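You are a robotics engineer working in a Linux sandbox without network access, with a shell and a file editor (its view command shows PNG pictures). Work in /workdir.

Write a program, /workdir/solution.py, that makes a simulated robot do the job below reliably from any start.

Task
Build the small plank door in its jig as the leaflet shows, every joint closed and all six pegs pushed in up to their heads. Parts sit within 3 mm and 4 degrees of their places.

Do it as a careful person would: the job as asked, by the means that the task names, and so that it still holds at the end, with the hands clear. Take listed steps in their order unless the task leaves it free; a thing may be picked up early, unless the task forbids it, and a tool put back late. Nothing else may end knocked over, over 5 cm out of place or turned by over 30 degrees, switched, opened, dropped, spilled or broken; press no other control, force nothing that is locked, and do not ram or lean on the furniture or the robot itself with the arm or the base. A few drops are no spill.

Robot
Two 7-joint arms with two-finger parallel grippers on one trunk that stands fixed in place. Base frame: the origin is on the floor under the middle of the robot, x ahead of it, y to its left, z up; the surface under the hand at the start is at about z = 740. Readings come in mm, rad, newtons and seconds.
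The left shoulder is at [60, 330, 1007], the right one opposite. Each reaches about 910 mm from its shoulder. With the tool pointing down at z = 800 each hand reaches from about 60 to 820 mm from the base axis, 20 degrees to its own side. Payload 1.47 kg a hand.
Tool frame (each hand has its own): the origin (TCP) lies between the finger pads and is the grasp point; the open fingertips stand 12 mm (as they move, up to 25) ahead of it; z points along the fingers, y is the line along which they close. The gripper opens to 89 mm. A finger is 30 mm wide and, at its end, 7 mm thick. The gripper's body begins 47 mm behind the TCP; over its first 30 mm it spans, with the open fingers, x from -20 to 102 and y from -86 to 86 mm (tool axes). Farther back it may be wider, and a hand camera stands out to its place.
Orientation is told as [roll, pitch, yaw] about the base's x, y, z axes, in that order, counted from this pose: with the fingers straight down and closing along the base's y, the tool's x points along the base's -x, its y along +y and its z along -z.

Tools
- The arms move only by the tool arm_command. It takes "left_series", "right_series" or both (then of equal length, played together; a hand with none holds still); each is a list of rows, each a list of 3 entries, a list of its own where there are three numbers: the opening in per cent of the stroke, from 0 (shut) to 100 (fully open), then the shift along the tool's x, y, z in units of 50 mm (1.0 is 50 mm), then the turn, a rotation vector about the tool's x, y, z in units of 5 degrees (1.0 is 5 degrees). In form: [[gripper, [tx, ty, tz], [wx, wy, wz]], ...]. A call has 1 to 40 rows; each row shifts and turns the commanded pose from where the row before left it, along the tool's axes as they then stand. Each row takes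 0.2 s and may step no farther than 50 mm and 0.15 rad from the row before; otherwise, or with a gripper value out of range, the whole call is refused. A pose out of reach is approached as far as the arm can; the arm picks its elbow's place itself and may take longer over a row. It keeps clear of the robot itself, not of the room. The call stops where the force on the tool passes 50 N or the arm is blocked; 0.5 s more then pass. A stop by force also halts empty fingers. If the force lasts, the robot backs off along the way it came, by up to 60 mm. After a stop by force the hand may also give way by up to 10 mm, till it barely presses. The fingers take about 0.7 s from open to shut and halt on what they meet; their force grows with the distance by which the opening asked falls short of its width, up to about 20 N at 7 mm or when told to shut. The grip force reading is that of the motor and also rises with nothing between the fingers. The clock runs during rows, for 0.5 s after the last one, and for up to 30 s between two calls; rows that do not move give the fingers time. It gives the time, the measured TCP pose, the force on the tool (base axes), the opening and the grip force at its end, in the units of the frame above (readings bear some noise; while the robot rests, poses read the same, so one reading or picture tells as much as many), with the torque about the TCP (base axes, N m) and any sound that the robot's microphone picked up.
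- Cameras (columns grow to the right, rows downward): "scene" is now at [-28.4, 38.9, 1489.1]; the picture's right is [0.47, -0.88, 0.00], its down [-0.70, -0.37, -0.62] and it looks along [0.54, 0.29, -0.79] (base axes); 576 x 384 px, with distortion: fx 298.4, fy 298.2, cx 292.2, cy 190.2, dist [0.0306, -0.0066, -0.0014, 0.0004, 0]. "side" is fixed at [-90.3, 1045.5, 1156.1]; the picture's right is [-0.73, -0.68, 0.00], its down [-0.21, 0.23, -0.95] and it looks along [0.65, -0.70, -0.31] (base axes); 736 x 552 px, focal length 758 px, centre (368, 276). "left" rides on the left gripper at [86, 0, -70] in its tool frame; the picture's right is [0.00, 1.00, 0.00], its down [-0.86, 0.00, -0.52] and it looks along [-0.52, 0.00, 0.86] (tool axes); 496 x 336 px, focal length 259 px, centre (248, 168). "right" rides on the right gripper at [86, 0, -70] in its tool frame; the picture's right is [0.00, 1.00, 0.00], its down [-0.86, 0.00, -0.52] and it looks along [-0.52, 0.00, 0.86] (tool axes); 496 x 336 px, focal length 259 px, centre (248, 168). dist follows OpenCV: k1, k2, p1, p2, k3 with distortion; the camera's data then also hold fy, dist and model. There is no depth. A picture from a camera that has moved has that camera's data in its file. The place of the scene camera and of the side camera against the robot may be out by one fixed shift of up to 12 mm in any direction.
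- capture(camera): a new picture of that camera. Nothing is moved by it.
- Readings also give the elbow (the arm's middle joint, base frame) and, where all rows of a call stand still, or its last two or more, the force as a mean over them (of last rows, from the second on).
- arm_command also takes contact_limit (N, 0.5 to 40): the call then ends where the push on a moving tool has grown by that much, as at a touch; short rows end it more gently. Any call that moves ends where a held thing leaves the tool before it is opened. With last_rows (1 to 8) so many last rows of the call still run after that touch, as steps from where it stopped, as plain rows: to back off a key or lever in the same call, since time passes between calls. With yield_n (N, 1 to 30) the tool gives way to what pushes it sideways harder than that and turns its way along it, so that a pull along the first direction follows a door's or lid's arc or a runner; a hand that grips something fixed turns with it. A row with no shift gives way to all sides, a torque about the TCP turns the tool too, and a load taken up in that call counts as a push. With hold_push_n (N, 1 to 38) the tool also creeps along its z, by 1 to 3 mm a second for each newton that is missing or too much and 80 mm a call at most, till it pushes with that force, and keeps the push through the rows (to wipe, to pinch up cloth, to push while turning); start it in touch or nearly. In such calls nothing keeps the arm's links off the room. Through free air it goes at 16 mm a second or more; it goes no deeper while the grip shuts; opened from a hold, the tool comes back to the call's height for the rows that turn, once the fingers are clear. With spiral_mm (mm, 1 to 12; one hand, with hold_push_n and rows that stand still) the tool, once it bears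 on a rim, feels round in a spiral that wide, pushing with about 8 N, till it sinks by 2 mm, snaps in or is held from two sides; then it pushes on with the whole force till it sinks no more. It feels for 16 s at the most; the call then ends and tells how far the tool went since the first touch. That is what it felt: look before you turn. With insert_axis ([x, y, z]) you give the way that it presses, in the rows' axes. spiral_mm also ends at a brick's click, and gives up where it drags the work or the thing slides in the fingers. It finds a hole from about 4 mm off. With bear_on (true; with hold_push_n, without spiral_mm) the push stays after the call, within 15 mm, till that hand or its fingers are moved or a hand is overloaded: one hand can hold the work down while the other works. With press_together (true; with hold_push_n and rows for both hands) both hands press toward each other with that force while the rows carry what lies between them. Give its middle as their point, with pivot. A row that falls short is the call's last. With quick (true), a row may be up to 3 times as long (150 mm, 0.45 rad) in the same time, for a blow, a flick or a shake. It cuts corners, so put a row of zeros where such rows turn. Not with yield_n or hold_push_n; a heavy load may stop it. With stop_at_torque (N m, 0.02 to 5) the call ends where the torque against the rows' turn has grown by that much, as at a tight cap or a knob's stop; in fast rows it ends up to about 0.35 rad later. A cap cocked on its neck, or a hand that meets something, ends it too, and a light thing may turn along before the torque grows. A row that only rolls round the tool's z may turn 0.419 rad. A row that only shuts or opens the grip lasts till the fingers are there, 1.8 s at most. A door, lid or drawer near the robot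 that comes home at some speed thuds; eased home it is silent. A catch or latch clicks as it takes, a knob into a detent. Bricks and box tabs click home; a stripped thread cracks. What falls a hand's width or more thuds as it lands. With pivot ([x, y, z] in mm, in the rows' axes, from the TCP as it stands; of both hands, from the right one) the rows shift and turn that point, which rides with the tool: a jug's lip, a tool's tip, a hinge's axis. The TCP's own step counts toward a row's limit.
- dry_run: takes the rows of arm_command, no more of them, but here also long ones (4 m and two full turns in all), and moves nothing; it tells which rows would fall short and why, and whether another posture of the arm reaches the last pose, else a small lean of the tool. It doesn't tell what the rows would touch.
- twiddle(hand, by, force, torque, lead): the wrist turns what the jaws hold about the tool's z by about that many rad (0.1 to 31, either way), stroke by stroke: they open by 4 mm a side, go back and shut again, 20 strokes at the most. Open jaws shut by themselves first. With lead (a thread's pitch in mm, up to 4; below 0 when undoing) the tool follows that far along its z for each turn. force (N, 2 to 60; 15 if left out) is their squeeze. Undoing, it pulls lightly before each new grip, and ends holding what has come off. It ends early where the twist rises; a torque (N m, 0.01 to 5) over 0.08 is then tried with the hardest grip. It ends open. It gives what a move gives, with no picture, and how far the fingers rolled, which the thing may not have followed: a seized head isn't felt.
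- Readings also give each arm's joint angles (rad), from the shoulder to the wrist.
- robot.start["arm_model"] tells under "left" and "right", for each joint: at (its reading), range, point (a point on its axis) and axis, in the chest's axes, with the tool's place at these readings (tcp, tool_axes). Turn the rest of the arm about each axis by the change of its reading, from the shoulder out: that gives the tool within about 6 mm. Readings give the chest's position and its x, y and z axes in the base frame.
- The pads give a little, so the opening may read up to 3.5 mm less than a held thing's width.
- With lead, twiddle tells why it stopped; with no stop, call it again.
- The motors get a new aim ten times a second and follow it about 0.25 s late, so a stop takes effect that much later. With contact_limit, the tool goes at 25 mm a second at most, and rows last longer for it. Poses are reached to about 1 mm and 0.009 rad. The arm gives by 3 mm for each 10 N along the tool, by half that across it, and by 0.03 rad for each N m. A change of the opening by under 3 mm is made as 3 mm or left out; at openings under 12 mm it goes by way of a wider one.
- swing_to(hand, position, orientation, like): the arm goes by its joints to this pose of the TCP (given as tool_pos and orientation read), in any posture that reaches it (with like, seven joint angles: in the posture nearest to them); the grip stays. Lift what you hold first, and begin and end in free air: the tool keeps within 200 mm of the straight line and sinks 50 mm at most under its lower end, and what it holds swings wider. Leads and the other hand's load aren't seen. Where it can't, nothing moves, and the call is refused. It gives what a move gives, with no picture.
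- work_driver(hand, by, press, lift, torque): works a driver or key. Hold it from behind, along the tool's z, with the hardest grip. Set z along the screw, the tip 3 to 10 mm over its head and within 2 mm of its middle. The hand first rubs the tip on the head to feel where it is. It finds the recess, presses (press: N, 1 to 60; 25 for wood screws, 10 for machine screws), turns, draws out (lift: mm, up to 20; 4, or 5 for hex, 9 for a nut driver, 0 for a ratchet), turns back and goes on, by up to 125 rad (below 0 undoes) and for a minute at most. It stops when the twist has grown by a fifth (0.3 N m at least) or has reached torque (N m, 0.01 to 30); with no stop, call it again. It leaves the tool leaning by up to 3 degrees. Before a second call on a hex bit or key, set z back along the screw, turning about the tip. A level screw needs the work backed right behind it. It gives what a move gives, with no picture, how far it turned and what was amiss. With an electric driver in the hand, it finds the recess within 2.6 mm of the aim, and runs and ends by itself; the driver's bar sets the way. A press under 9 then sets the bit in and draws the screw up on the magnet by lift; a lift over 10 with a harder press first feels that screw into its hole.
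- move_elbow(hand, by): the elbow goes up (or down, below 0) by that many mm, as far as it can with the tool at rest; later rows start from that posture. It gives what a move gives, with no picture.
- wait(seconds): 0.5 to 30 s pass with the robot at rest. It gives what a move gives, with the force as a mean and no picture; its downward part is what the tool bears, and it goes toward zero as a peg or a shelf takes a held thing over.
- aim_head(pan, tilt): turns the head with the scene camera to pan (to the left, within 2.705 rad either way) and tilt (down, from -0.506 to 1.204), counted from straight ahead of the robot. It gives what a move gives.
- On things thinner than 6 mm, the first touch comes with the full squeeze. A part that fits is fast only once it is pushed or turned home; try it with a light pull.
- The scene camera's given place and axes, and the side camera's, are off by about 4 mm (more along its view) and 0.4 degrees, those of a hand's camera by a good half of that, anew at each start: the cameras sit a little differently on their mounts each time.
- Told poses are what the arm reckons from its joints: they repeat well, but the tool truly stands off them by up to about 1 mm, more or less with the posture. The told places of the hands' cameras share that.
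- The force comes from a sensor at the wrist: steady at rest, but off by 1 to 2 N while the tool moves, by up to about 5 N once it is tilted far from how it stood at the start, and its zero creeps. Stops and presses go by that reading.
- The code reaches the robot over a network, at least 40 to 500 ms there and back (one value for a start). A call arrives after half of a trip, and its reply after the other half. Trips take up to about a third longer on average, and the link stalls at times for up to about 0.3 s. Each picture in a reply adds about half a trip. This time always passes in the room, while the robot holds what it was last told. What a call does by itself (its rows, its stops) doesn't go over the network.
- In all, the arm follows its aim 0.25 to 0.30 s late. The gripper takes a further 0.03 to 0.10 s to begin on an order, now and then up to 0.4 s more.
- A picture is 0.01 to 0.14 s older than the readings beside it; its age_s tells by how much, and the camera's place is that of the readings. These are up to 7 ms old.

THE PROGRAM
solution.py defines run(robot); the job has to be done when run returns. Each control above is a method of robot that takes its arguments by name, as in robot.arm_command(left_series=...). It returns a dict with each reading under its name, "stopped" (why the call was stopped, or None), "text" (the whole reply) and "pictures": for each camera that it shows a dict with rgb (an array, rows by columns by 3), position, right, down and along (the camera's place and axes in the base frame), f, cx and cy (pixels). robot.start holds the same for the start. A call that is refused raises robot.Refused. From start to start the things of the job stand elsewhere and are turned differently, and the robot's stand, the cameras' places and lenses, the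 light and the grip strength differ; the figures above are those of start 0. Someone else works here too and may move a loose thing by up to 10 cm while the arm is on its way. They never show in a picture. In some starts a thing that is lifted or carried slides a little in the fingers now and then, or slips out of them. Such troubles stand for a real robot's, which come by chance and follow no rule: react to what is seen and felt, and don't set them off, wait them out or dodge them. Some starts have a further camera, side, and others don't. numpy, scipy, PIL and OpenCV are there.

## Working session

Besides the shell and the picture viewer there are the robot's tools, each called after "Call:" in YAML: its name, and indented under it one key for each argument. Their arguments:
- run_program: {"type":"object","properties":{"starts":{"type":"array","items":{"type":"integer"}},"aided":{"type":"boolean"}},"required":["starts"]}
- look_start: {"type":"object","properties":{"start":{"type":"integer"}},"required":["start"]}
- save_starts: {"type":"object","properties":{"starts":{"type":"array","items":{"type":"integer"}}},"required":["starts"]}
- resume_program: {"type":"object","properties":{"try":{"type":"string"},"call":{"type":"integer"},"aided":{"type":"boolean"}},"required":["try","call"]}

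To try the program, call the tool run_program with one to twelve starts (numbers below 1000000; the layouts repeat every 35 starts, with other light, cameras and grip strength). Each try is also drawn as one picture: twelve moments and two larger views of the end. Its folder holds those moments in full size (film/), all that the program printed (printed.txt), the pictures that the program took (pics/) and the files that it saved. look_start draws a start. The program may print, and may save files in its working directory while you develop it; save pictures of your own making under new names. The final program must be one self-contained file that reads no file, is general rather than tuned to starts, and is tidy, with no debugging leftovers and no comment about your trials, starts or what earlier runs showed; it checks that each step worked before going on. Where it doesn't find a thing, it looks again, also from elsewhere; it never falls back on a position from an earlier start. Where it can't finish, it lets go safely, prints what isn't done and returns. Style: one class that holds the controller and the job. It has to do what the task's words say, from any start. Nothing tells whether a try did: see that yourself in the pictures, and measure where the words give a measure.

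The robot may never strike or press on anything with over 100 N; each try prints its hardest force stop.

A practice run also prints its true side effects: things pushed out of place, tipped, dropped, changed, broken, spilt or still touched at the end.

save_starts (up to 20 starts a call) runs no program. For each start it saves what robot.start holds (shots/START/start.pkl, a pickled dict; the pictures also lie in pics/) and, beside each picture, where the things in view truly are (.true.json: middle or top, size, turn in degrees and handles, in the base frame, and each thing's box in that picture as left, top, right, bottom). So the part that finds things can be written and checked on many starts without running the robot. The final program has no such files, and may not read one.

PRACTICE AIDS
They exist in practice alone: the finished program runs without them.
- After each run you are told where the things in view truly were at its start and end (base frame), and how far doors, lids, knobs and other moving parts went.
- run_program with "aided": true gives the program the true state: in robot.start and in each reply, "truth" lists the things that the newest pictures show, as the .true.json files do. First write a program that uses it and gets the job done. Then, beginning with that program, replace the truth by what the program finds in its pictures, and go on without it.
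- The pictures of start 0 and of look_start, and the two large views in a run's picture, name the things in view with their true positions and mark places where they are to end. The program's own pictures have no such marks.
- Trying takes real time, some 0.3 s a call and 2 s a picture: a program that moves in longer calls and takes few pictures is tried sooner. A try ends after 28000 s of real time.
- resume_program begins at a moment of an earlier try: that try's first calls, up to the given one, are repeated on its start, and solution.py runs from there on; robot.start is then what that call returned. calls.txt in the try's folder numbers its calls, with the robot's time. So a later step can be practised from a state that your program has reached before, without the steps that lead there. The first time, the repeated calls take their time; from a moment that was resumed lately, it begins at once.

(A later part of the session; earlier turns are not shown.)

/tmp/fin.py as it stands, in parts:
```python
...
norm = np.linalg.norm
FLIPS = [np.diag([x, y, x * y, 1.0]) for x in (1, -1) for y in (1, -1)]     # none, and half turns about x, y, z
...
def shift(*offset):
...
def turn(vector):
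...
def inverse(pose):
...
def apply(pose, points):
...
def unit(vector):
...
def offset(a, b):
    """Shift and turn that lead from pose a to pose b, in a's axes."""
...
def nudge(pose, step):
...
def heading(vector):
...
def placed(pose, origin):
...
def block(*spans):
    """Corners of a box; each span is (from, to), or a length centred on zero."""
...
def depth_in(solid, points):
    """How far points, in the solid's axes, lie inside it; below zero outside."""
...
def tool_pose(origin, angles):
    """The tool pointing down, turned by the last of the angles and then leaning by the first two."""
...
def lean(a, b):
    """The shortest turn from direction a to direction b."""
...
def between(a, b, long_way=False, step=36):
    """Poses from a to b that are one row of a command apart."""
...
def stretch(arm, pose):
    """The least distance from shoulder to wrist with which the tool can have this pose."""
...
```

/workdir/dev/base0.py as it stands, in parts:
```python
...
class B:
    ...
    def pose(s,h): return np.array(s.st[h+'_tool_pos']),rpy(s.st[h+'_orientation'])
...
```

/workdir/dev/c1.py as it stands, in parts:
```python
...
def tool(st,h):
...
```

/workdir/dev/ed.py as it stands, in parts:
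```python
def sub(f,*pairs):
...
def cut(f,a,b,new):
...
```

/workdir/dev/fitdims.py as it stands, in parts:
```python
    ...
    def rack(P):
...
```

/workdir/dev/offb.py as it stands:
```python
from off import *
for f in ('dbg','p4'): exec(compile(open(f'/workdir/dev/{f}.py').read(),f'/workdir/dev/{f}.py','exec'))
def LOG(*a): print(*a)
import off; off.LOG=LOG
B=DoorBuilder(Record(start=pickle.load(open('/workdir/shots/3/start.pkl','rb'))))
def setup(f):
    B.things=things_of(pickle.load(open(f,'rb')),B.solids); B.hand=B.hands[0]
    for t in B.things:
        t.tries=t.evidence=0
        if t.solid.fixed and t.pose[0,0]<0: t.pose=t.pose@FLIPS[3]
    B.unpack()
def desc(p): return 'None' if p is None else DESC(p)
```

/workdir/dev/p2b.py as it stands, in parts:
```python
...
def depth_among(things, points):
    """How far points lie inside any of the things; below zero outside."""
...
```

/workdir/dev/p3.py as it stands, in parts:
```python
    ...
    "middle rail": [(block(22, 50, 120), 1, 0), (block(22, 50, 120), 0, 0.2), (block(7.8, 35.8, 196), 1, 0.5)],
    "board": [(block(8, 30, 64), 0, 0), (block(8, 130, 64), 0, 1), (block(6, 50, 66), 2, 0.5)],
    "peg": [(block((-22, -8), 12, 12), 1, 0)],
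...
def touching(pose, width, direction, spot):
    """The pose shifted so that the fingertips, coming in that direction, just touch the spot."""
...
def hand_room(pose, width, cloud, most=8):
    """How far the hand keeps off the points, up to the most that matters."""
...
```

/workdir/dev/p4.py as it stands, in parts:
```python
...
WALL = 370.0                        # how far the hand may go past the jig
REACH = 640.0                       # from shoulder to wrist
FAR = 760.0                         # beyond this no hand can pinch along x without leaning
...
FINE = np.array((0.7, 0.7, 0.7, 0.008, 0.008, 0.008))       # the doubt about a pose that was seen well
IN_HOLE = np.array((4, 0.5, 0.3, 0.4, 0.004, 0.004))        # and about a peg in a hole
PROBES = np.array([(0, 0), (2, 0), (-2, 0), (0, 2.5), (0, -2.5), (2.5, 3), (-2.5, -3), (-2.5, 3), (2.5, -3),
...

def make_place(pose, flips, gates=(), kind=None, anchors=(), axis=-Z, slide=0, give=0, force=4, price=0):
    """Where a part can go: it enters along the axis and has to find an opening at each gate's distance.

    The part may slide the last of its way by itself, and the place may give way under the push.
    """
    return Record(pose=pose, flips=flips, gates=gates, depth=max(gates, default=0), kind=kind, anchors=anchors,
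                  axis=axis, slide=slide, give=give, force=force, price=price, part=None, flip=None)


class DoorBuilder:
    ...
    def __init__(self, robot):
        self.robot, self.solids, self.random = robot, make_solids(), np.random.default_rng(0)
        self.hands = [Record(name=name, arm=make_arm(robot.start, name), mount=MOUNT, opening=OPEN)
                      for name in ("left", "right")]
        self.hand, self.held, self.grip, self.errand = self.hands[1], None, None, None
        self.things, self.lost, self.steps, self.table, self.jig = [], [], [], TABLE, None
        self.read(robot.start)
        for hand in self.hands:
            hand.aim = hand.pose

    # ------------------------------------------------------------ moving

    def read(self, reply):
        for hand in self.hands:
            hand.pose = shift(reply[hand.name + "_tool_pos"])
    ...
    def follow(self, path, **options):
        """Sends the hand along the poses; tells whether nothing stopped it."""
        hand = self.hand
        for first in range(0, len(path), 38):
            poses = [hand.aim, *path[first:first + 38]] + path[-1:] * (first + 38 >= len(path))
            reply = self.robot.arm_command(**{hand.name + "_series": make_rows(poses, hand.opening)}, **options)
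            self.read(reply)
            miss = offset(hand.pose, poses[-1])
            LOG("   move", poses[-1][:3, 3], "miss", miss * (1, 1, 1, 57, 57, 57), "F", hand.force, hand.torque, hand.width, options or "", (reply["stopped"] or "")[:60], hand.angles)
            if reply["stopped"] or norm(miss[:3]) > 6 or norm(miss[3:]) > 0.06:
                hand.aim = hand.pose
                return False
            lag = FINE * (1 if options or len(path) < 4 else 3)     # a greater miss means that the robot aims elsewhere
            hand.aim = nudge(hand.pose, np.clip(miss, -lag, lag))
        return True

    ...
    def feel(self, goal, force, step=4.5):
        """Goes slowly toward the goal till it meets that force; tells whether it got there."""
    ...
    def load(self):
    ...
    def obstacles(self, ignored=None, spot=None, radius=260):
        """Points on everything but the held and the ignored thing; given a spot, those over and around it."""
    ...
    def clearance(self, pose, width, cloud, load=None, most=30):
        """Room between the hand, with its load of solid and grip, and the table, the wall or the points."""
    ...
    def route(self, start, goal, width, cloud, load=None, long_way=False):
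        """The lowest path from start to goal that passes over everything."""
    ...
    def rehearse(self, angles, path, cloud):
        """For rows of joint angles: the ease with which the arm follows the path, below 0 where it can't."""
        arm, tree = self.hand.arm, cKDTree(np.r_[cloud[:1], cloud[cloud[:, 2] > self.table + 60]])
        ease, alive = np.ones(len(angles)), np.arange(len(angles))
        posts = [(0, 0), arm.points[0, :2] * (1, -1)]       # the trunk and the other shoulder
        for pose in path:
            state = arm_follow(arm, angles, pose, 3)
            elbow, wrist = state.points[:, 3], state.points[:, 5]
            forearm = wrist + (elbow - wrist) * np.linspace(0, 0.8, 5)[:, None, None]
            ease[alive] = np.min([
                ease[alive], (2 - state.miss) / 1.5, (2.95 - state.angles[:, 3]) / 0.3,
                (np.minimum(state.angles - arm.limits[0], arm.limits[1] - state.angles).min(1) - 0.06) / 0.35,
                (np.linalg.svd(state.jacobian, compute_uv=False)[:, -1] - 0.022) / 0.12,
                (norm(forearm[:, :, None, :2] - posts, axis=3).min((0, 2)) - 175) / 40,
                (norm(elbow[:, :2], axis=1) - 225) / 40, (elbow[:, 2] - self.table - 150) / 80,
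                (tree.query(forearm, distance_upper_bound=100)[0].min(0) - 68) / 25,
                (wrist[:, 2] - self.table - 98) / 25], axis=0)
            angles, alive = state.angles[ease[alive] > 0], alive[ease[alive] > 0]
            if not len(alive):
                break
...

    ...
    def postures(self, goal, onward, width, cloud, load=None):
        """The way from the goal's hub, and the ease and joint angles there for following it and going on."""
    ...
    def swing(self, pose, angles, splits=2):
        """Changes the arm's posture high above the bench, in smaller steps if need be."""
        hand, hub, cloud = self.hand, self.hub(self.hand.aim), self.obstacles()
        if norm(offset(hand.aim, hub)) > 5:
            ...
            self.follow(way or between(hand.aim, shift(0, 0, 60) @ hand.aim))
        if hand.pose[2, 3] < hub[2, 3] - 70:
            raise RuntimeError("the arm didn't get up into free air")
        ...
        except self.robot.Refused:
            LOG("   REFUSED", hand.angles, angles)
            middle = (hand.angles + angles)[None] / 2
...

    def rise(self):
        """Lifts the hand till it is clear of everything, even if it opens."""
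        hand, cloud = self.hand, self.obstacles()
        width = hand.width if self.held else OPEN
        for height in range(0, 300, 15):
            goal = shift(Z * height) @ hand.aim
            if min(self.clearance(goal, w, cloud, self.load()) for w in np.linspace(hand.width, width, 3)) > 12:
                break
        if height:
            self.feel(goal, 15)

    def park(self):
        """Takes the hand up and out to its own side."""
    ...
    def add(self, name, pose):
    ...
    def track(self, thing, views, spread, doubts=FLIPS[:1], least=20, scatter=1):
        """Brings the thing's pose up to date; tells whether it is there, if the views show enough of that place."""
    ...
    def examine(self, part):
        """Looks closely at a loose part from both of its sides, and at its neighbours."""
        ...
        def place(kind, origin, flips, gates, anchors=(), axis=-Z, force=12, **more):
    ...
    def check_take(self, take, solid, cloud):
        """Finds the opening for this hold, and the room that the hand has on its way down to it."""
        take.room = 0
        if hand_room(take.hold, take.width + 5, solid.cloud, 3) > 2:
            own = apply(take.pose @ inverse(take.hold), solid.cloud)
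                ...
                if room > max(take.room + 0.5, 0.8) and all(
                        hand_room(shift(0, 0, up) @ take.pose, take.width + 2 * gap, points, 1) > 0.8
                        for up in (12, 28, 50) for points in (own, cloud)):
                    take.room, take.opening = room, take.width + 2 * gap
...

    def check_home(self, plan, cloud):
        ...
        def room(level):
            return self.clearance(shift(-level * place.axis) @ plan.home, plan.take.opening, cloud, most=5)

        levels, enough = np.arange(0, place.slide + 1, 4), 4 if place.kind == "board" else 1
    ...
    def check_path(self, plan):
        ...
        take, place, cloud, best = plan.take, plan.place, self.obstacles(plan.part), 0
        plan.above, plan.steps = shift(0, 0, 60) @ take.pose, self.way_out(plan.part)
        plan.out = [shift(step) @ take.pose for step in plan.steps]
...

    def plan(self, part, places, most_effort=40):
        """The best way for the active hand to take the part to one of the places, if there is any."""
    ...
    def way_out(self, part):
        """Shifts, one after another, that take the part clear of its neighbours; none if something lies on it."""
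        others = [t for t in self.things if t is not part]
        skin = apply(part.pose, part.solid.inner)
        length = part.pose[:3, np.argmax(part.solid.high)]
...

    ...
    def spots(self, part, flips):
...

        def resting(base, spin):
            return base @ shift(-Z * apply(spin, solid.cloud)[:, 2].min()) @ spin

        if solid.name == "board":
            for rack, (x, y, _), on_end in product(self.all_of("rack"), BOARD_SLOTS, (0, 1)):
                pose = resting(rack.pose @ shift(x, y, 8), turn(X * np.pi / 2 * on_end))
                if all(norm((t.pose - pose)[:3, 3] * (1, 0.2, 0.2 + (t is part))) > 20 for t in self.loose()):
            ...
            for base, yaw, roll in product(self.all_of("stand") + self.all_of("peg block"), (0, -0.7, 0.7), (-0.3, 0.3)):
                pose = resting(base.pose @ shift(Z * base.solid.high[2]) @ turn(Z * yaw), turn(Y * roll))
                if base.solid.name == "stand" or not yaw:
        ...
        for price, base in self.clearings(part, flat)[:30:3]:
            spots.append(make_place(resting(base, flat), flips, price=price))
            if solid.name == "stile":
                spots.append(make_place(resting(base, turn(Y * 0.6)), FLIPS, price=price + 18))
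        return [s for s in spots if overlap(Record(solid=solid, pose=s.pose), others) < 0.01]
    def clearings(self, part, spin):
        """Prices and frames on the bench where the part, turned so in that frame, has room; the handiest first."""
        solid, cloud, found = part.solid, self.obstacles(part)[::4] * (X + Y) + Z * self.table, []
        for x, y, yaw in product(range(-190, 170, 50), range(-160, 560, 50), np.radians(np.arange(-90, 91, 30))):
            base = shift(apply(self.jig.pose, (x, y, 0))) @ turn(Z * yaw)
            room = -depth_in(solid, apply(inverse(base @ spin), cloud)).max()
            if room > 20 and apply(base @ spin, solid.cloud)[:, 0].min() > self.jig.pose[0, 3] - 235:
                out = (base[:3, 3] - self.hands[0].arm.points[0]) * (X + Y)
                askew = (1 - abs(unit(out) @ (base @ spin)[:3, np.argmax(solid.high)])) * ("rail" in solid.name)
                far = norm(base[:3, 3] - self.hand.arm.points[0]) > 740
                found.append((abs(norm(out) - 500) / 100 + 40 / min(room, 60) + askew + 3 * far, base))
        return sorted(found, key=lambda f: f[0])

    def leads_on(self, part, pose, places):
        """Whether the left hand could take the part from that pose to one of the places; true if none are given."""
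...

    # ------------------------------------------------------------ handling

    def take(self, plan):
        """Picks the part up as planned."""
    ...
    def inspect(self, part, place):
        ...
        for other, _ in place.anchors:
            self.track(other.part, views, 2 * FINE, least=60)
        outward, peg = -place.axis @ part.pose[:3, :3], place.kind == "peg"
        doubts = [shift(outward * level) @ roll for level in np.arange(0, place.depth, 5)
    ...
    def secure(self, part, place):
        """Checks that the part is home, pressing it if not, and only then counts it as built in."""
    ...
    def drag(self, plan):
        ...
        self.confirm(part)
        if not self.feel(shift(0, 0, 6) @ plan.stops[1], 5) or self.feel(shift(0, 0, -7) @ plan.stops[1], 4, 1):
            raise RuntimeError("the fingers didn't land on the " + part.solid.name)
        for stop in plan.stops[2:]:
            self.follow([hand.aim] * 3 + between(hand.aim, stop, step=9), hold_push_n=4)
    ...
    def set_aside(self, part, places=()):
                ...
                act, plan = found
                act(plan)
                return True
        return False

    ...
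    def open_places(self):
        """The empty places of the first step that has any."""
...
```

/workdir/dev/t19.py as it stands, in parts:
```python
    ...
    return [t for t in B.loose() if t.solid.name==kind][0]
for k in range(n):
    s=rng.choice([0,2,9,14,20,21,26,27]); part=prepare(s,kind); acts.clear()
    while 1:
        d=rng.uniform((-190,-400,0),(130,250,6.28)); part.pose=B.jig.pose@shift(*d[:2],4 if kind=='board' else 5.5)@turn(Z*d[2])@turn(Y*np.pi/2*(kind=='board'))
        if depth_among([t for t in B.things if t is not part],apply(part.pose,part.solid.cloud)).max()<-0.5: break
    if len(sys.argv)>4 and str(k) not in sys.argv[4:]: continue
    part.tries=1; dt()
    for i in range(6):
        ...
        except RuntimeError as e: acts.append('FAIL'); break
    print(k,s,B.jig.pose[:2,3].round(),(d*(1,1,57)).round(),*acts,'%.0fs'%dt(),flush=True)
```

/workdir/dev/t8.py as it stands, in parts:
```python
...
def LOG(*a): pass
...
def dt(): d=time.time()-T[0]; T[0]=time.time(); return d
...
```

```bash
cd /workdir/dev; cp p4.py p4_018.py; cat ed.py t8.py; cat > e4.py <<'E'
from ed import *
sub('p4.py',
'IN_HOLE = np.array((4, 0.5, 0.3, 0.4, 0.004, 0.004))        #','IN_HOLE = np.array((4, 1.5, 1, 0.4, 0.004, 0.004))          #',
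# forearm housing
'''cKDTree(np.r_[cloud[:1], cloud[cloud[:, 2] > self.table + 60]])''','''cKDTree(np.r_[cloud[:1], cloud[cloud[:, 2] > self.table + 20]][::2])''',
'''            forearm = wrist + (elbow - wrist) * np.linspace(0, 0.8, 5)[:, None, None]
''','''            housing = wrist + 40 * state.jacobian[:, 5, 3:]
            forearm = np.array([housing, *np.linspace(wrist, elbow, 5, endpoint=False)])
''',
'''                (wrist[:, 2] - self.table - 98) / 25], axis=0)''','''                (np.minimum(wrist[:, 2] - 98, housing[:, 2] - 68) - self.table) / 25], axis=0)''',
# lean
'''            if reply["stopped"] or norm(miss[:3]) > 6 or norm(miss[3:]) > 0.06:
                hand.aim = hand.pose
                return False
''','''            hand.aim = hand.pose
            if "leant" in reply["text"]:
                raise RuntimeError("the arm touched something")
            if reply["stopped"] or norm(miss[:3]) > 6 or norm(miss[3:]) > 0.06:
                return False
''',
# closed width at home
'''            return self.clearance(shift(-level * place.axis) @ plan.home, plan.take.opening, cloud, most=5)
''','''            return min(self.clearance(shift(-level * place.axis) @ plan.home, width, cloud, most=5)
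                       for width in (plan.take.width, plan.take.opening))
''',
# approach along the finger faces
'''        take.room = 0
        if hand_room''','''        take.room, take.back = 0, unit(Z - take.pose[2, 1] * take.pose[:3, 1])
        if hand_room''',
'''hand_room(shift(0, 0, up) @ take.pose,''','''hand_room(shift(up * take.back) @ take.pose,''',
'''for up in (12, 28, 50) for points''','''for up in (12, 26, 42, 60) for points''',
'''shift(0, 0, 60) @ take.pose, self.way_out''','''shift(60 * take.back) @ take.pose, self.way_out''',
'''        others = [t for t in self.things if t is not part]
        skin =''','''        others = [t for t in self.things if t is not part and t.solid.wooden]
        skin =''',
'''            LOG("   REFUSED", hand.angles, angles)''','''            LOG("   REFUSED", hand.angles, angles, str(__import__("sys").exc_info()[1]).replace("[", "(").replace("]", ")").join("''"))''',
)
cut('p4.py','''        hand, hub, cloud = self.hand, self.hub(self.hand.aim), self.obstacles()''','''        if hand.pose[2, 3] < hub[2, 3] - 70:''','''        hand, cloud = self.hand, self.obstacles()
        unwound = np.clip(hand.angles[6], -2, 2) - hand.angles[6]
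        hub = self.hub(hand.aim) @ turn(hand.arm.axes[6] @ hand.arm.tool[:3, :3] * unwound)
        for _ in range(3):
            if norm((hub - hand.aim)[:3, 3]) > 40:
                way = between(hand.aim, hub)
                if any(self.clearance(p, hand.width, cloud, self.load()) < 22 for p in way):
                    way = self.route(hand.aim, hub, hand.width, cloud, self.load())
                self.follow(way or between(hand.aim, shift(0, 0, 50) @ hand.aim))
''')
E
python3 e4.py; sed -n '/def swing/,/def rise/p' p4.py; grep -h "FAILTRACK" ../runs/01[78]_*/log.txt | wc -l;  python3 - <<'E'
import glob
for f in sorted(glob.glob('/workdir/runs/01[78]_*/log.txt')):
    buf=[]
    for l in open(f):
        if 'view' in l: buf=[]
        elif 'track' in l and 'unseen' not in l: buf.append(l)
        elif 'inspect' in l:
            for b in buf[:-1]:
                s=max(map(float,b.split('[')[1].split(']')[0].split()))
                if s<0.53: print(f[14:25],b[:110].strip())
E
```

```text
def sub(f,*pairs):
    s=open(f).read()
    for a,b in zip(pairs[::2],pairs[1::2]):
        assert s.count(a)==1,(f,s.count(a),a); s=s.replace(a,b)
    open(f,'w').write(s)
def cut(f,a,b,new):
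    s=open(f).read(); i=s.index(a); j=s.index(b,i+1) if b else len(s)
    open(f,'w').write(s[:i]+new+s[j:])
from offb import *
def LOG(*a): pass
T=[time.time()]
def dt(): d=time.time()-T[0]; T[0]=time.time(); return d
def carry(p):
    short=p.place.kind and p.part.solid.name in('peg','stile')
    print(('%s%.2f/%d(%.0fs)'%(p.part.solid.name[0],p.ease,p.short,dt())) if short else '\n  '+('' if p.place.kind else 'ASIDE '+B.hand.name+' ')+' '.join(DESC(p).split())+' (%.0fs)'%dt(),end=' ',flush=True)
    p.part.pose=p.place.pose@p.flip; p.part.tries+=1; p.place.f=p.flip
def drag(p):
    part=p.part
    print('\n  DRAG',B.hand.name,part.solid.name,[s[:2,3].round() for s in p.stops[1:]],np.degrees(tool_angles(p.stops[0])).round(),np.degrees(tool_angles(p.stops[-1])).round(),'(%.0fs)'%dt(),end=' ',flush=True); part.pose=p.end; part.tries+=1
def secure(part,place): part.place,place.part,place.flip=place,part,place.f
def switch(h): B.hand=h
B.carry,B.drag,B.secure,B.switch_to=carry,drag,secure,switch; B.examine=B.search=lambda x:None; B.hands[1].mount=MOUNT.copy()
def play(last=None):
    for n in range(24):
        B.hand=B.hands[0]
        if not (places:=B.open_places()) or places[0].kind==last: break
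        try: B.advance(places)
        except RuntimeError as e: print('\n  FAIL',e,'(%.0fs)'%dt(),[t.pose[:3,3] for t in B.candidates(places)]); break
if __name__=='__main__':
  for s in sys.argv[1:]:
    setup(sorted(glob.glob(f'../runs/*_start{s.rstrip("r")}/things.pkl'))[-1]); print('\n==',s,B.jig.pose[:2,3].round(),end=' ')
    play('board' if s[-1]=='r' else None)
    def swing(self, pose, angles, splits=2):
        """Changes the arm's posture high above the bench, in smaller steps if need be."""
        hand, cloud = self.hand, self.obstacles()
        unwound = np.clip(hand.angles[6], -2, 2) - hand.angles[6]
        hub = self.hub(hand.aim) @ turn(hand.arm.axes[6] @ hand.arm.tool[:3, :3] * unwound)
        for _ in range(3):
            if norm((hub - hand.aim)[:3, 3]) > 40:
                way = between(hand.aim, hub)
                if any(self.clearance(p, hand.width, cloud, self.load()) < 22 for p in way):
                    way = self.route(hand.aim, hub, hand.width, cloud, self.load())
                self.follow(way or between(hand.aim, shift(0, 0, 50) @ hand.aim))
        if hand.pose[2, 3] < hub[2, 3] - 70:
            raise RuntimeError("the arm didn't get up into free air")
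        try:
            orientation = Rotation.from_matrix((pose @ DOWN)[:3, :3]).as_euler("xyz")
            self.read(self.robot.swing_to(hand=hand.name, position=list(pose[:3, 3]),
                                          orientation=list(orientation), like=list(angles)))
        except self.robot.Refused:
            LOG("   REFUSED", hand.angles, angles, str(__import__("sys").exc_info()[1]).replace("[", "(").replace("]", ")").join("''"))
            middle = (hand.angles + angles)[None] / 2
            stop = self.hub(placed(arm_frames(hand.arm, middle)[0][0], (hub[:3, 3] + pose[:3, 3]) / 2))
            middle = arm_follow(hand.arm, middle, stop, 10).angles[0]
            return splits > 0 and self.swing(stop, middle, splits - 1) and self.swing(pose, angles, splits - 1)
        LOG("   swing", angles, hand.angles)
        hand.aim = pose if norm(offset(hand.pose, pose)) < 3 else hand.pose
        return np.abs(hand.angles - angles).max() < 0.5 and norm(offset(hand.pose, pose) * (1, 1, 1, 300, 300, 300)) < 9

    def rise(self):
40
```

```bash
cd /workdir/dev; cat > e5.py <<'E'
from ed import *
sub('p4.py',
'''            self.track(other.part, views, 2 * FINE, least=60)
''','''            if not self.track(other.part, views, 2 * FINE, least=60):
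                self.secure(other.part, other)
''',
'''range(-190, 170, 50), range(-160, 560, 50),''','''range(-190, 170, 50), range(-360, 560, 50),''',
'''                out = (base[:3, 3] - self.hands[0].arm.points[0]) * (X + Y)
                askew = (1 - abs(unit(out) @ (base @ spin)[:3, np.argmax(solid.high)])) * ("rail" in solid.name)
                far = norm(base[:3, 3] - self.hand.arm.points[0]) > 740
                found.append((abs(norm(out) - 500) / 100 + 40 / min(room, 60) + askew + 3 * far, base))
''','''                length, price = (base @ spin)[:3, np.argmax(solid.high)], 40 / min(room, 60) + 2 * (x > 0 and abs(y) < 250)
                for hand, weight in ((self.hands[0], "rail" in solid.name), (self.hand, 0)):
                    out = (base[:3, 3] - hand.arm.points[0]) * (X + Y)
                    far = np.clip(norm(out) / 30 - 22, 0, 2)
                    price += abs(norm(out) - 500) / 200 + far + (weight + far) * (1 - abs(unit(out) @ length))
                found.append((price, base))
''',
'''apply(base @ spin, solid.cloud)[:, 0].min() > self.jig.pose[0, 3] - 235:''','''(apply(base @ spin, solid.cloud) - self.jig.pose[:3, 3] > CORNER).all():''',
'''REACH = 640.0 ''','''CORNER = (-235, -410, -20)           # the near right corner of the work area, from the jig
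REACH = 640.0 ''',
)
cut('p4.py','''    def leads_on(self''','''    # ------------------------------------------------------------ handling''','''    def leads_on(self, hand, part, pose, places):
        """Whether the hand could take the part from that pose to one of the places; true if none are given."""
        before, part.pose, self.hand = (part.pose, self.hand), pose, hand
        possible = not places or self.plan(part, places, 12)
        part.pose, self.hand = before
        return bool(possible)

    def detour(self, part, places):
        """The best plan for the active hand to put the part down where it can go on to one of the places."""
        stile = part.solid.name == "stile"
        spots = self.spots(part, places[0].flips if places and stile else FLIPS)
        for _ in range(8):
            plan = self.plan(part, spots, 20)
            if not plan or stile or self.leads_on(self.hands[0], part, plan.place.pose @ plan.flip, places):
                return plan
            plan.place.flips = [f for f in plan.place.flips if f is not plan.flip and part.solid.name == "end rail"]
        return None

    def slides(self, part):
        """Ways to slide the part to a clearing, first lengthwise and then across, as its poses at their corners."""
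        flat = turn(lean(top_face(part.pose), Z)) @ placed(part.pose, np.zeros(3))
        length, cloud = flat[:3, np.argmax(part.solid.high)] * (X + Y), self.obstacles(part)
        tree, rim = cKDTree(cloud[cloud[:, 2] < part.pose[2, 3] + 20, :2]), part.solid.edges[::3, :3]

        def room(pose):
            return np.minimum(tree.query(apply(pose, rim)[:, :2], distance_upper_bound=9)[0] / 9, 1).mean()

        def widens(a, b):
            step = offset(a, b)
            rooms = [room(nudge(a, step * share)) for share in np.linspace(0, 1, 6 + int(norm(step) / 15))]
            return (np.maximum.accumulate(rooms) - rooms).max() < 0.06

        halts = [halt for run in range(-240, 241, 40) if widens(part.pose, halt := shift(run * length) @ part.pose)]
        ways, used = [], set()
        for price, base in self.clearings(part, flat):
            end = resting(part.solid, base, flat)
            for halt in halts:
                run, across = norm((halt - part.pose)[:2, 3]), norm((end - halt)[:2, 3])
                if across < 200 and norm((end - part.pose)[:2, 3]) > 25:
                    ways.append((price + abs(heading(base[:, 0])) / 3 + (run + across) / 200, halt, end))
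        for _, halt, end in sorted(ways, key=lambda way: way[0])[:1500]:
            if id(end) not in used and widens(halt, end):
                used.add(id(end))
                yield part.pose, halt, end

    def drags(self, part):
        """Plans for sliding a part with the fingertips on its top: their opening, and the corners of their path."""
        length, cloud = part.pose[:3, np.argmax(part.solid.high)], self.obstacles(part)
        down, skin = -top_face(part.pose), apply(part.pose, part.solid.skin[:, :3])
        top, width = skin[skin @ down < (skin @ down).min() + 1].mean(0), np.clip(part.solid.high.max() - 45, 0, 50)
        square = tool_pose(top, lean(-Z, down) + Z * (heading(length) - np.pi / 2))

        def free(pose):
            return stretch(self.hand.arm, pose) < REACH - 10 and self.clearance(pose, width, cloud) > 4

        tools = [touching(square @ turn(Z * spin) @ turn(Y * tilt), width, down, top)
                 for spin in np.radians((0, 180, 90, -90, 45, -45, 135, -135))[:2 if width > 25 else 8]
                 for tilt in (0, 0.3, -0.3, 0.6, -0.6, 0.85, -0.85)]
        tools = [tool for tool in tools if free(tool) and free(shift(0, 0, 50) @ tool)][:10]
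        for corners in islice(self.slides(part), 16 * bool(tools)):
            for tool in tools:
                stops = [shift(0, 0, 50) @ tool] + [pose @ inverse(part.pose) @ tool for pose in corners]
                path = [pose for a, b in zip(stops, [*stops[1:], shift(0, 0, 50) @ stops[-1]]) for pose in between(a, b)]
                if all(map(free, path)) and self.postures(stops[0], path, width, cloud)[1]:
                    yield Record(part=part, width=width, stops=stops, path=path, end=corners[-1])
                    break

    def plan_drag(self, part, places):
        """The best plan to slide the part to where it can be taken to one of the places, or at least be taken."""
        plans = list(islice(self.drags(part), 6))
        sequels = (self.hands[0], places), (self.hand, plans and self.spots(part, FLIPS))
        return next((p for (hand, goals), p in product(sequels, plans) if self.leads_on(hand, part, p.end, goals)), None)

''')
sub('p4.py',
'''        def resting(base, spin):
            return base @ shift(-Z * apply(spin, solid.cloud)[:, 2].min()) @ spin

''','',
'''resting(rack.pose''','''resting(solid, rack.pose''','resting(base.pose','resting(solid, base.pose','resting(base, flat), flips','resting(solid, base, flat), flips','resting(base, turn','resting(solid, base, turn',
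'''def make_place(''','''def top_face(pose):
    """The normal of the face that is turned up."""
    axis = pose[:3, np.abs(pose[2, :3]).argmax()]
    return axis * np.sign(axis[2])


def resting(solid, base, spin):
    """The pose of the solid, turned so, lying on the base."""
    return base @ shift(-Z * apply(spin, solid.cloud)[:, 2].min()) @ spin


def make_place(''',
'''        if not self.feel(shift(0, 0, 6) @ plan.stops[1], 5) or self.feel(shift(0, 0, -7) @ plan.stops[1], 4, 1):
            raise RuntimeError("the fingers didn't land on the " + part.solid.name)
''','''        if not self.feel(shift(0, 0, 6) @ plan.stops[1], 5):
            raise RuntimeError("the fingers met something beside the " + part.solid.name)
        self.feel(shift(0, 0, -4) @ plan.stops[1], 4, 1)
''',
'''                act(plan)
                return True''','''                act(plan)
                self.examine(part)
                return True''',
)
sub('p3.py','''(block(6, 50, 66), 2, 0.5)],''','''(block(6, 50, 66), 2, 0.5), (block(6, 100, 66), 2, 2)],''')
E
python3 e5.py; sed -n '/def advance/,/def open_places/p' p4.py
```

```text
    def advance(self, places):
        """Fills one of the places, or makes that easier by moving a part."""
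        self.search(places)
        parts, blockers = self.candidates(places), [self.blockers(place) for place in places]
        for part, place in product(parts, places):
            if place.kind == part.solid.name and max(self.misfit(part, place)[:2]) < 4 and not part.tries:
                part.tries += 1
                return self.secure(part, place)
        for part in parts:
            free = [p for p, b in zip(places, blockers) if p.kind == part.solid.name and all(t is part for t in b)]
            if free and self.way_out(part):
                self.examine(part)
                if plan := self.plan(part, free):
                    self.carry(plan)
                    return self.secure(part, plan.place)
                LOG("PLAN none", part.solid.name, part.pose[:3, 3])
                if self.set_aside(part, free):
                    return None
        stuck = sum(blockers, []) or parts
        nearness = [(depth_among(stuck, apply(t.pose, t.solid.cloud)).max(), t) for t in self.loose()]
        for depth, part in sorted(nearness, key=lambda n: 30 * n[1].tries - n[0]):
            if depth > -60:
                self.examine(part)
                if self.set_aside(part):
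                    return None
        raise RuntimeError("no part can be taken")

    def open_places(self):
```

```bash
cd /workdir/dev; python3 - <<'E'
from ed import *
cut('t19.py','    while 1:\n        d=rng','    if len(sys.argv)>4','''    d=rng.uniform((-170,-380,0),(130,-100 if k%3 else 250,6.28)); part.pose=settle(part,d)
''')
sub('t19.py','for k in range(n):','''def settle(part,d):
    board=part.solid.name=='board'; cloud=B.obstacles(part); best=(1e9,None)
    for t in range(400):
        if not board:
            p=B.jig.pose@shift(*(d[:2]+rng.normal(size=2)*t/4),5.5)@turn(Z*d[2])
            if depth_among([t for t in B.things if t is not part],apply(p,part.solid.cloud)).max()<-0.5: return p
            continue
        q=np.zeros(5) if t==0 else best[2]+rng.normal(size=5)*(3,3,.1,.1,.05)*rng.random()
        p=B.jig.pose@shift(*(d[:2]+q[:2]),0)@turn(Z*(d[2]+q[4]))@turn((*q[2:4],0))@turn(-Y*np.pi/2)
        c=cloud[norm((cloud-p[:3,3])[:,:2],axis=1)<80]; loc=apply(inverse(p),c); h=(loc[:,0]+4)/p[2,0]; loc=loc-h[:,None]*p[2,:3]
        z=max(h[(abs(loc[:,1])<66)&(abs(loc[:,2])<33)].max(initial=0),B.table-apply(p,part.solid.cloud)[:,2].min())
        p=shift(Z*z)@p; e=z+0.15*norm(q[:2])
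        if e<best[0] and p[2,0]>.3 and (t==0 or depth_in(part.solid,apply(inverse(p),c)).max(initial=-1)<.5): best=(e,p,q)
    return best[1] if best[1][2,3]<B.table+82 else settle(part,d+(-25 if d[0]<0 else 25,0,0))
for k in range(n):''',
"part.tries=1; dt()","part.tries=0; dt(); d=np.r_[(part.pose-B.jig.pose)[:3,3],57*heading(part.pose[:,1]),np.degrees(np.arccos(min(1,top_face(part.pose)[2])))]",
"(d*(1,1,57)).round()","d.round()",
"s=rng.choice(","rng=np.random.default_rng(seed*1000+k); s=rng.choice(")
E
(timeout 560 python3 t19.py board 1 24 > /tmp/b1.txt 2>&1 &); timeout 560 python3 t19.py peg 1 24 > /tmp/p1.txt 2>&1; cat /tmp/b1.txt /tmp/p1.txt
```

```text
0 2 [571. 240.] [ 44. -85.  58. 173.  31.] IN/0.7 33s
1 27 [622. 291.] [-190. -319.   33.   47.   25.] IN/0.7 9s
2 20 [672. 240.] [ -71. -174.   13. -113.    9.] IN/0.5 2s
3 9 [622. 290.] [-99. -73.  12. -40.   6.] IN/0.8 7s
4 21 [622. 239.] [-131. -341.   46. -133.    1.] IN/0.6 16s
5 14 [671. 241.] [ 111. -298.   19.  -54.   14.] dragr[ 160. -310.  -83.] dragr[ 160. -260.  -53.] dragr[ 160. -310.  -83.] dragr[ 160. -260.  -53.] dragr[ 160. -310.  -83.] dragr[ 160. -260.  -53.] 69s
6 20 [672. 240.] [  23. -240.   29.  176.   33.] asidel813/0.7 IN/1.0 91s
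7 0 [522. 340.] [  95. -188.   12.  169.    7.] IN/0.2 24s
8 9 [622. 290.] [  74. -319.   28.   83.    0.] IN/0.2 10s
9 21 [622. 239.] [ -74. -351.   38. -174.    9.] IN/0.5 14s
10 21 [622. 239.] [ -58. -109.   24.   91.   42.] dragl[-140. -110.   91.] IN/0.1 27s
11 9 [622. 290.] [  -0. -321.   28.  120.    0.] IN/0.4 10s
0 2 [571. 240.] [  63. -106.    6.  162.    0.] FAIL 8s
1 27 [622. 291.] [-182. -350.    6.   39.    0.] IN/0.0 2s
2 20 [672. 240.] [ -63. -170.    6. -129.    0.] dragl[-140. -110. -129.] IN/1.0 5s
3 9 [622. 290.] [-93. -68.   6. -32.   0.] asidel746/1.0 IN/0.6 4s
4 21 [622. 239.] [-105. -327.    6. -132.    0.] asidel745/0.6 IN/0.6 3s
5 14 [671. 241.] [ 110. -299.    6.  -40.    0.] asider745/0.6 IN/1.0 4s
6 20 [672. 240.] [  69. -154.    6.  175.    0.] FAIL 9s
7 0 [522. 340.] [  75. -200.    6.  160.    0.] dragl[ 110. -160. -168.] IN/0.0 25s
8 9 [622. 290.] [  39. -264.    6.   84.    0.] dragl[-140. -160.   84.] IN/1.0 4s
9 21 [622. 239.] [ -98. -348.    6. -168.    0.] dragr[ -90. -210. -168.] IN/0.6 11s
10 21 [622. 239.] [-71. -86.   6.  83.   0.] IN/0.6 0s
11 9 [622. 290.] [  14. -390.    6.  119.    0.] IN/0.6 0s
12 21 [622. 239.] [  64. -230.    6.   39.    0.] dragr[ 159. -360.   39.] asider745/0.7 IN/1.0 36s
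13 2 [571. 240.] [-146. -192.    6. -108.    0.] dragl[-140. -160. -108.] dragl[-140. -210. -108.] asidel746/1.0 IN/0.1 97s
14 20 [672. 240.] [  66. -160.    6.   87.    0.] FAIL 5s
15 20 [672. 240.] [ 86.  24.   6. 123.   0.] FAIL 20s
16 21 [622. 239.] [ -56. -257.    6.  -61.    0.] asidel745/0.7 IN/1.0 3s
17 27 [622. 291.] [  77. -108.    6.  -54.    0.] FAIL 51s
18 27 [622. 291.] [-57. 161.   6.  23.   0.] asidel745/1.0 IN/0.3 10s
19 9 [622. 290.] [ -52. -249.    6.   28.    0.] dragl[-140. -160.   28.] IN/0.7 13s
20 26 [522. 241.] [ -91. -358.    6.  -15.    0.] dragl[ -90. -210.  -45.] dragl[-140. -160.  -45.] asidel745/0.6 IN/0.1 48s
21 2 [571. 240.] [-119.  236.    6.  130.    0.] dragl[-140.  140.  130.] IN/1.0 4s
22 26 [522. 241.] [ 106. -215.    6.  -37.    0.] IN/0.1 1s
23 9 [622. 290.] [ 102. -125.    6.   -1.    0.] FAIL 52s
```

```bash
cd /workdir/dev; cat > t26.py <<'E'
import sys; sys.argv=['x','board','1','6','99']
exec(open('t19.py').read())
part.pose=resting(part.solid,B.jig.pose@shift(160,-310,0)@turn(Z*np.radians(7)),turn(Y*np.pi/2)); places=B.open_places(); print([p.pose[:3,3] for p in places])
B.hand=B.hands[1]; spots=B.spots(part,FLIPS)
for s in spots: print((s.pose-B.jig.pose)[:3,3].round(),round(57*heading(s.pose[:,1])),round(s.price,1))
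for _ in range(8):
    plan=B.plan(part,spots,20); print(desc(plan),dt())
    if not plan: break
    print(B.leads_on(B.hands[0],part,plan.place.pose@plan.flip,places),dt()); plan.place.flips=[]
E
python3 t26.py
```

```text
[array([671.36, 325.83, 902.06])]
[ -60. -320.   41.] 90 -17.5
[ -59. -320.   74.] -63 -9.5
[ -20. -320.   41.] 90 -16.5
[ -19. -320.   74.] -63 -8.5
[  20. -320.   41.] 90 -15.5
[  21. -320.   74.] -63 -7.5
[  60. -320.   41.] 90 -14.5
[  61. -320.   74.] -63 -6.5
[-140. -160.    4.] 90 1.9
[-140.  -10.    4.] 90 4.9
[-140.  140.    4.] 90 5.5
[-191.  540.    4.] 90 6.8
[-141.  490.    4.] 30 6.9
[-141.  540.    4.] 90 7.1
[-141.  440.    4.] 30 7.4
[-141.  490.    4.] 119 7.6
[-91. 440.   4.] 179 7.7
[-141.  490.    4.] 179 7.7
None 3.670074939727783
```

```bash
cd /workdir; ls dev | head -80; wc -l dev/p*.py; cat dev/conf.json; cat dev/build.sh
```

```text
base0.py
build.sh
c1.py
c2.py
conf.json
dbg.py
e1.py
e2.py
e3.py
e4.py
e5.py
ed.py
final.py
fitdims.py
lg.sh
meas.py
meas2.py
off.py
offb.py
p1.py
p2.py
p2b.py
p3.py
p3_017.py
p3b.py
p4.py
p4_015.py
p4_017.py
p4_018.py
p4_old.py
r1.py
r2.py
r3.py
sh2.py
show.py
sm.py
t1.py
t10.py
t11.py
t12.py
t13.py
t14.py
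t15.py
t16.py
t17.py
t18.py
t19.py
t2.py
t20.py
t21.py
t22.py
t23.py
t24.py
t25.py
t26.py
t3.py
t4.py
t5.py
t6.py
t7.py
t8.py
t9.py
   163 dev/p1.py
   142 dev/p2.py
   209 dev/p2b.py
   143 dev/p3.py
   143 dev/p3_017.py
    83 dev/p3b.py
   996 dev/p4.py
   847 dev/p4_015.py
   938 dev/p4_017.py
   966 dev/p4_018.py
   646 dev/p4_old.py
  5276 total
{"limit":4200,"text":1}
cd /workdir/dev; cat p1.py p3.py p3b.py p2.py p2b.py dbg.py p4.py ${1:-r2.py} > ../solution.py; python3 -c "import sys; sys.path.insert(0,'..'); import solution"
```

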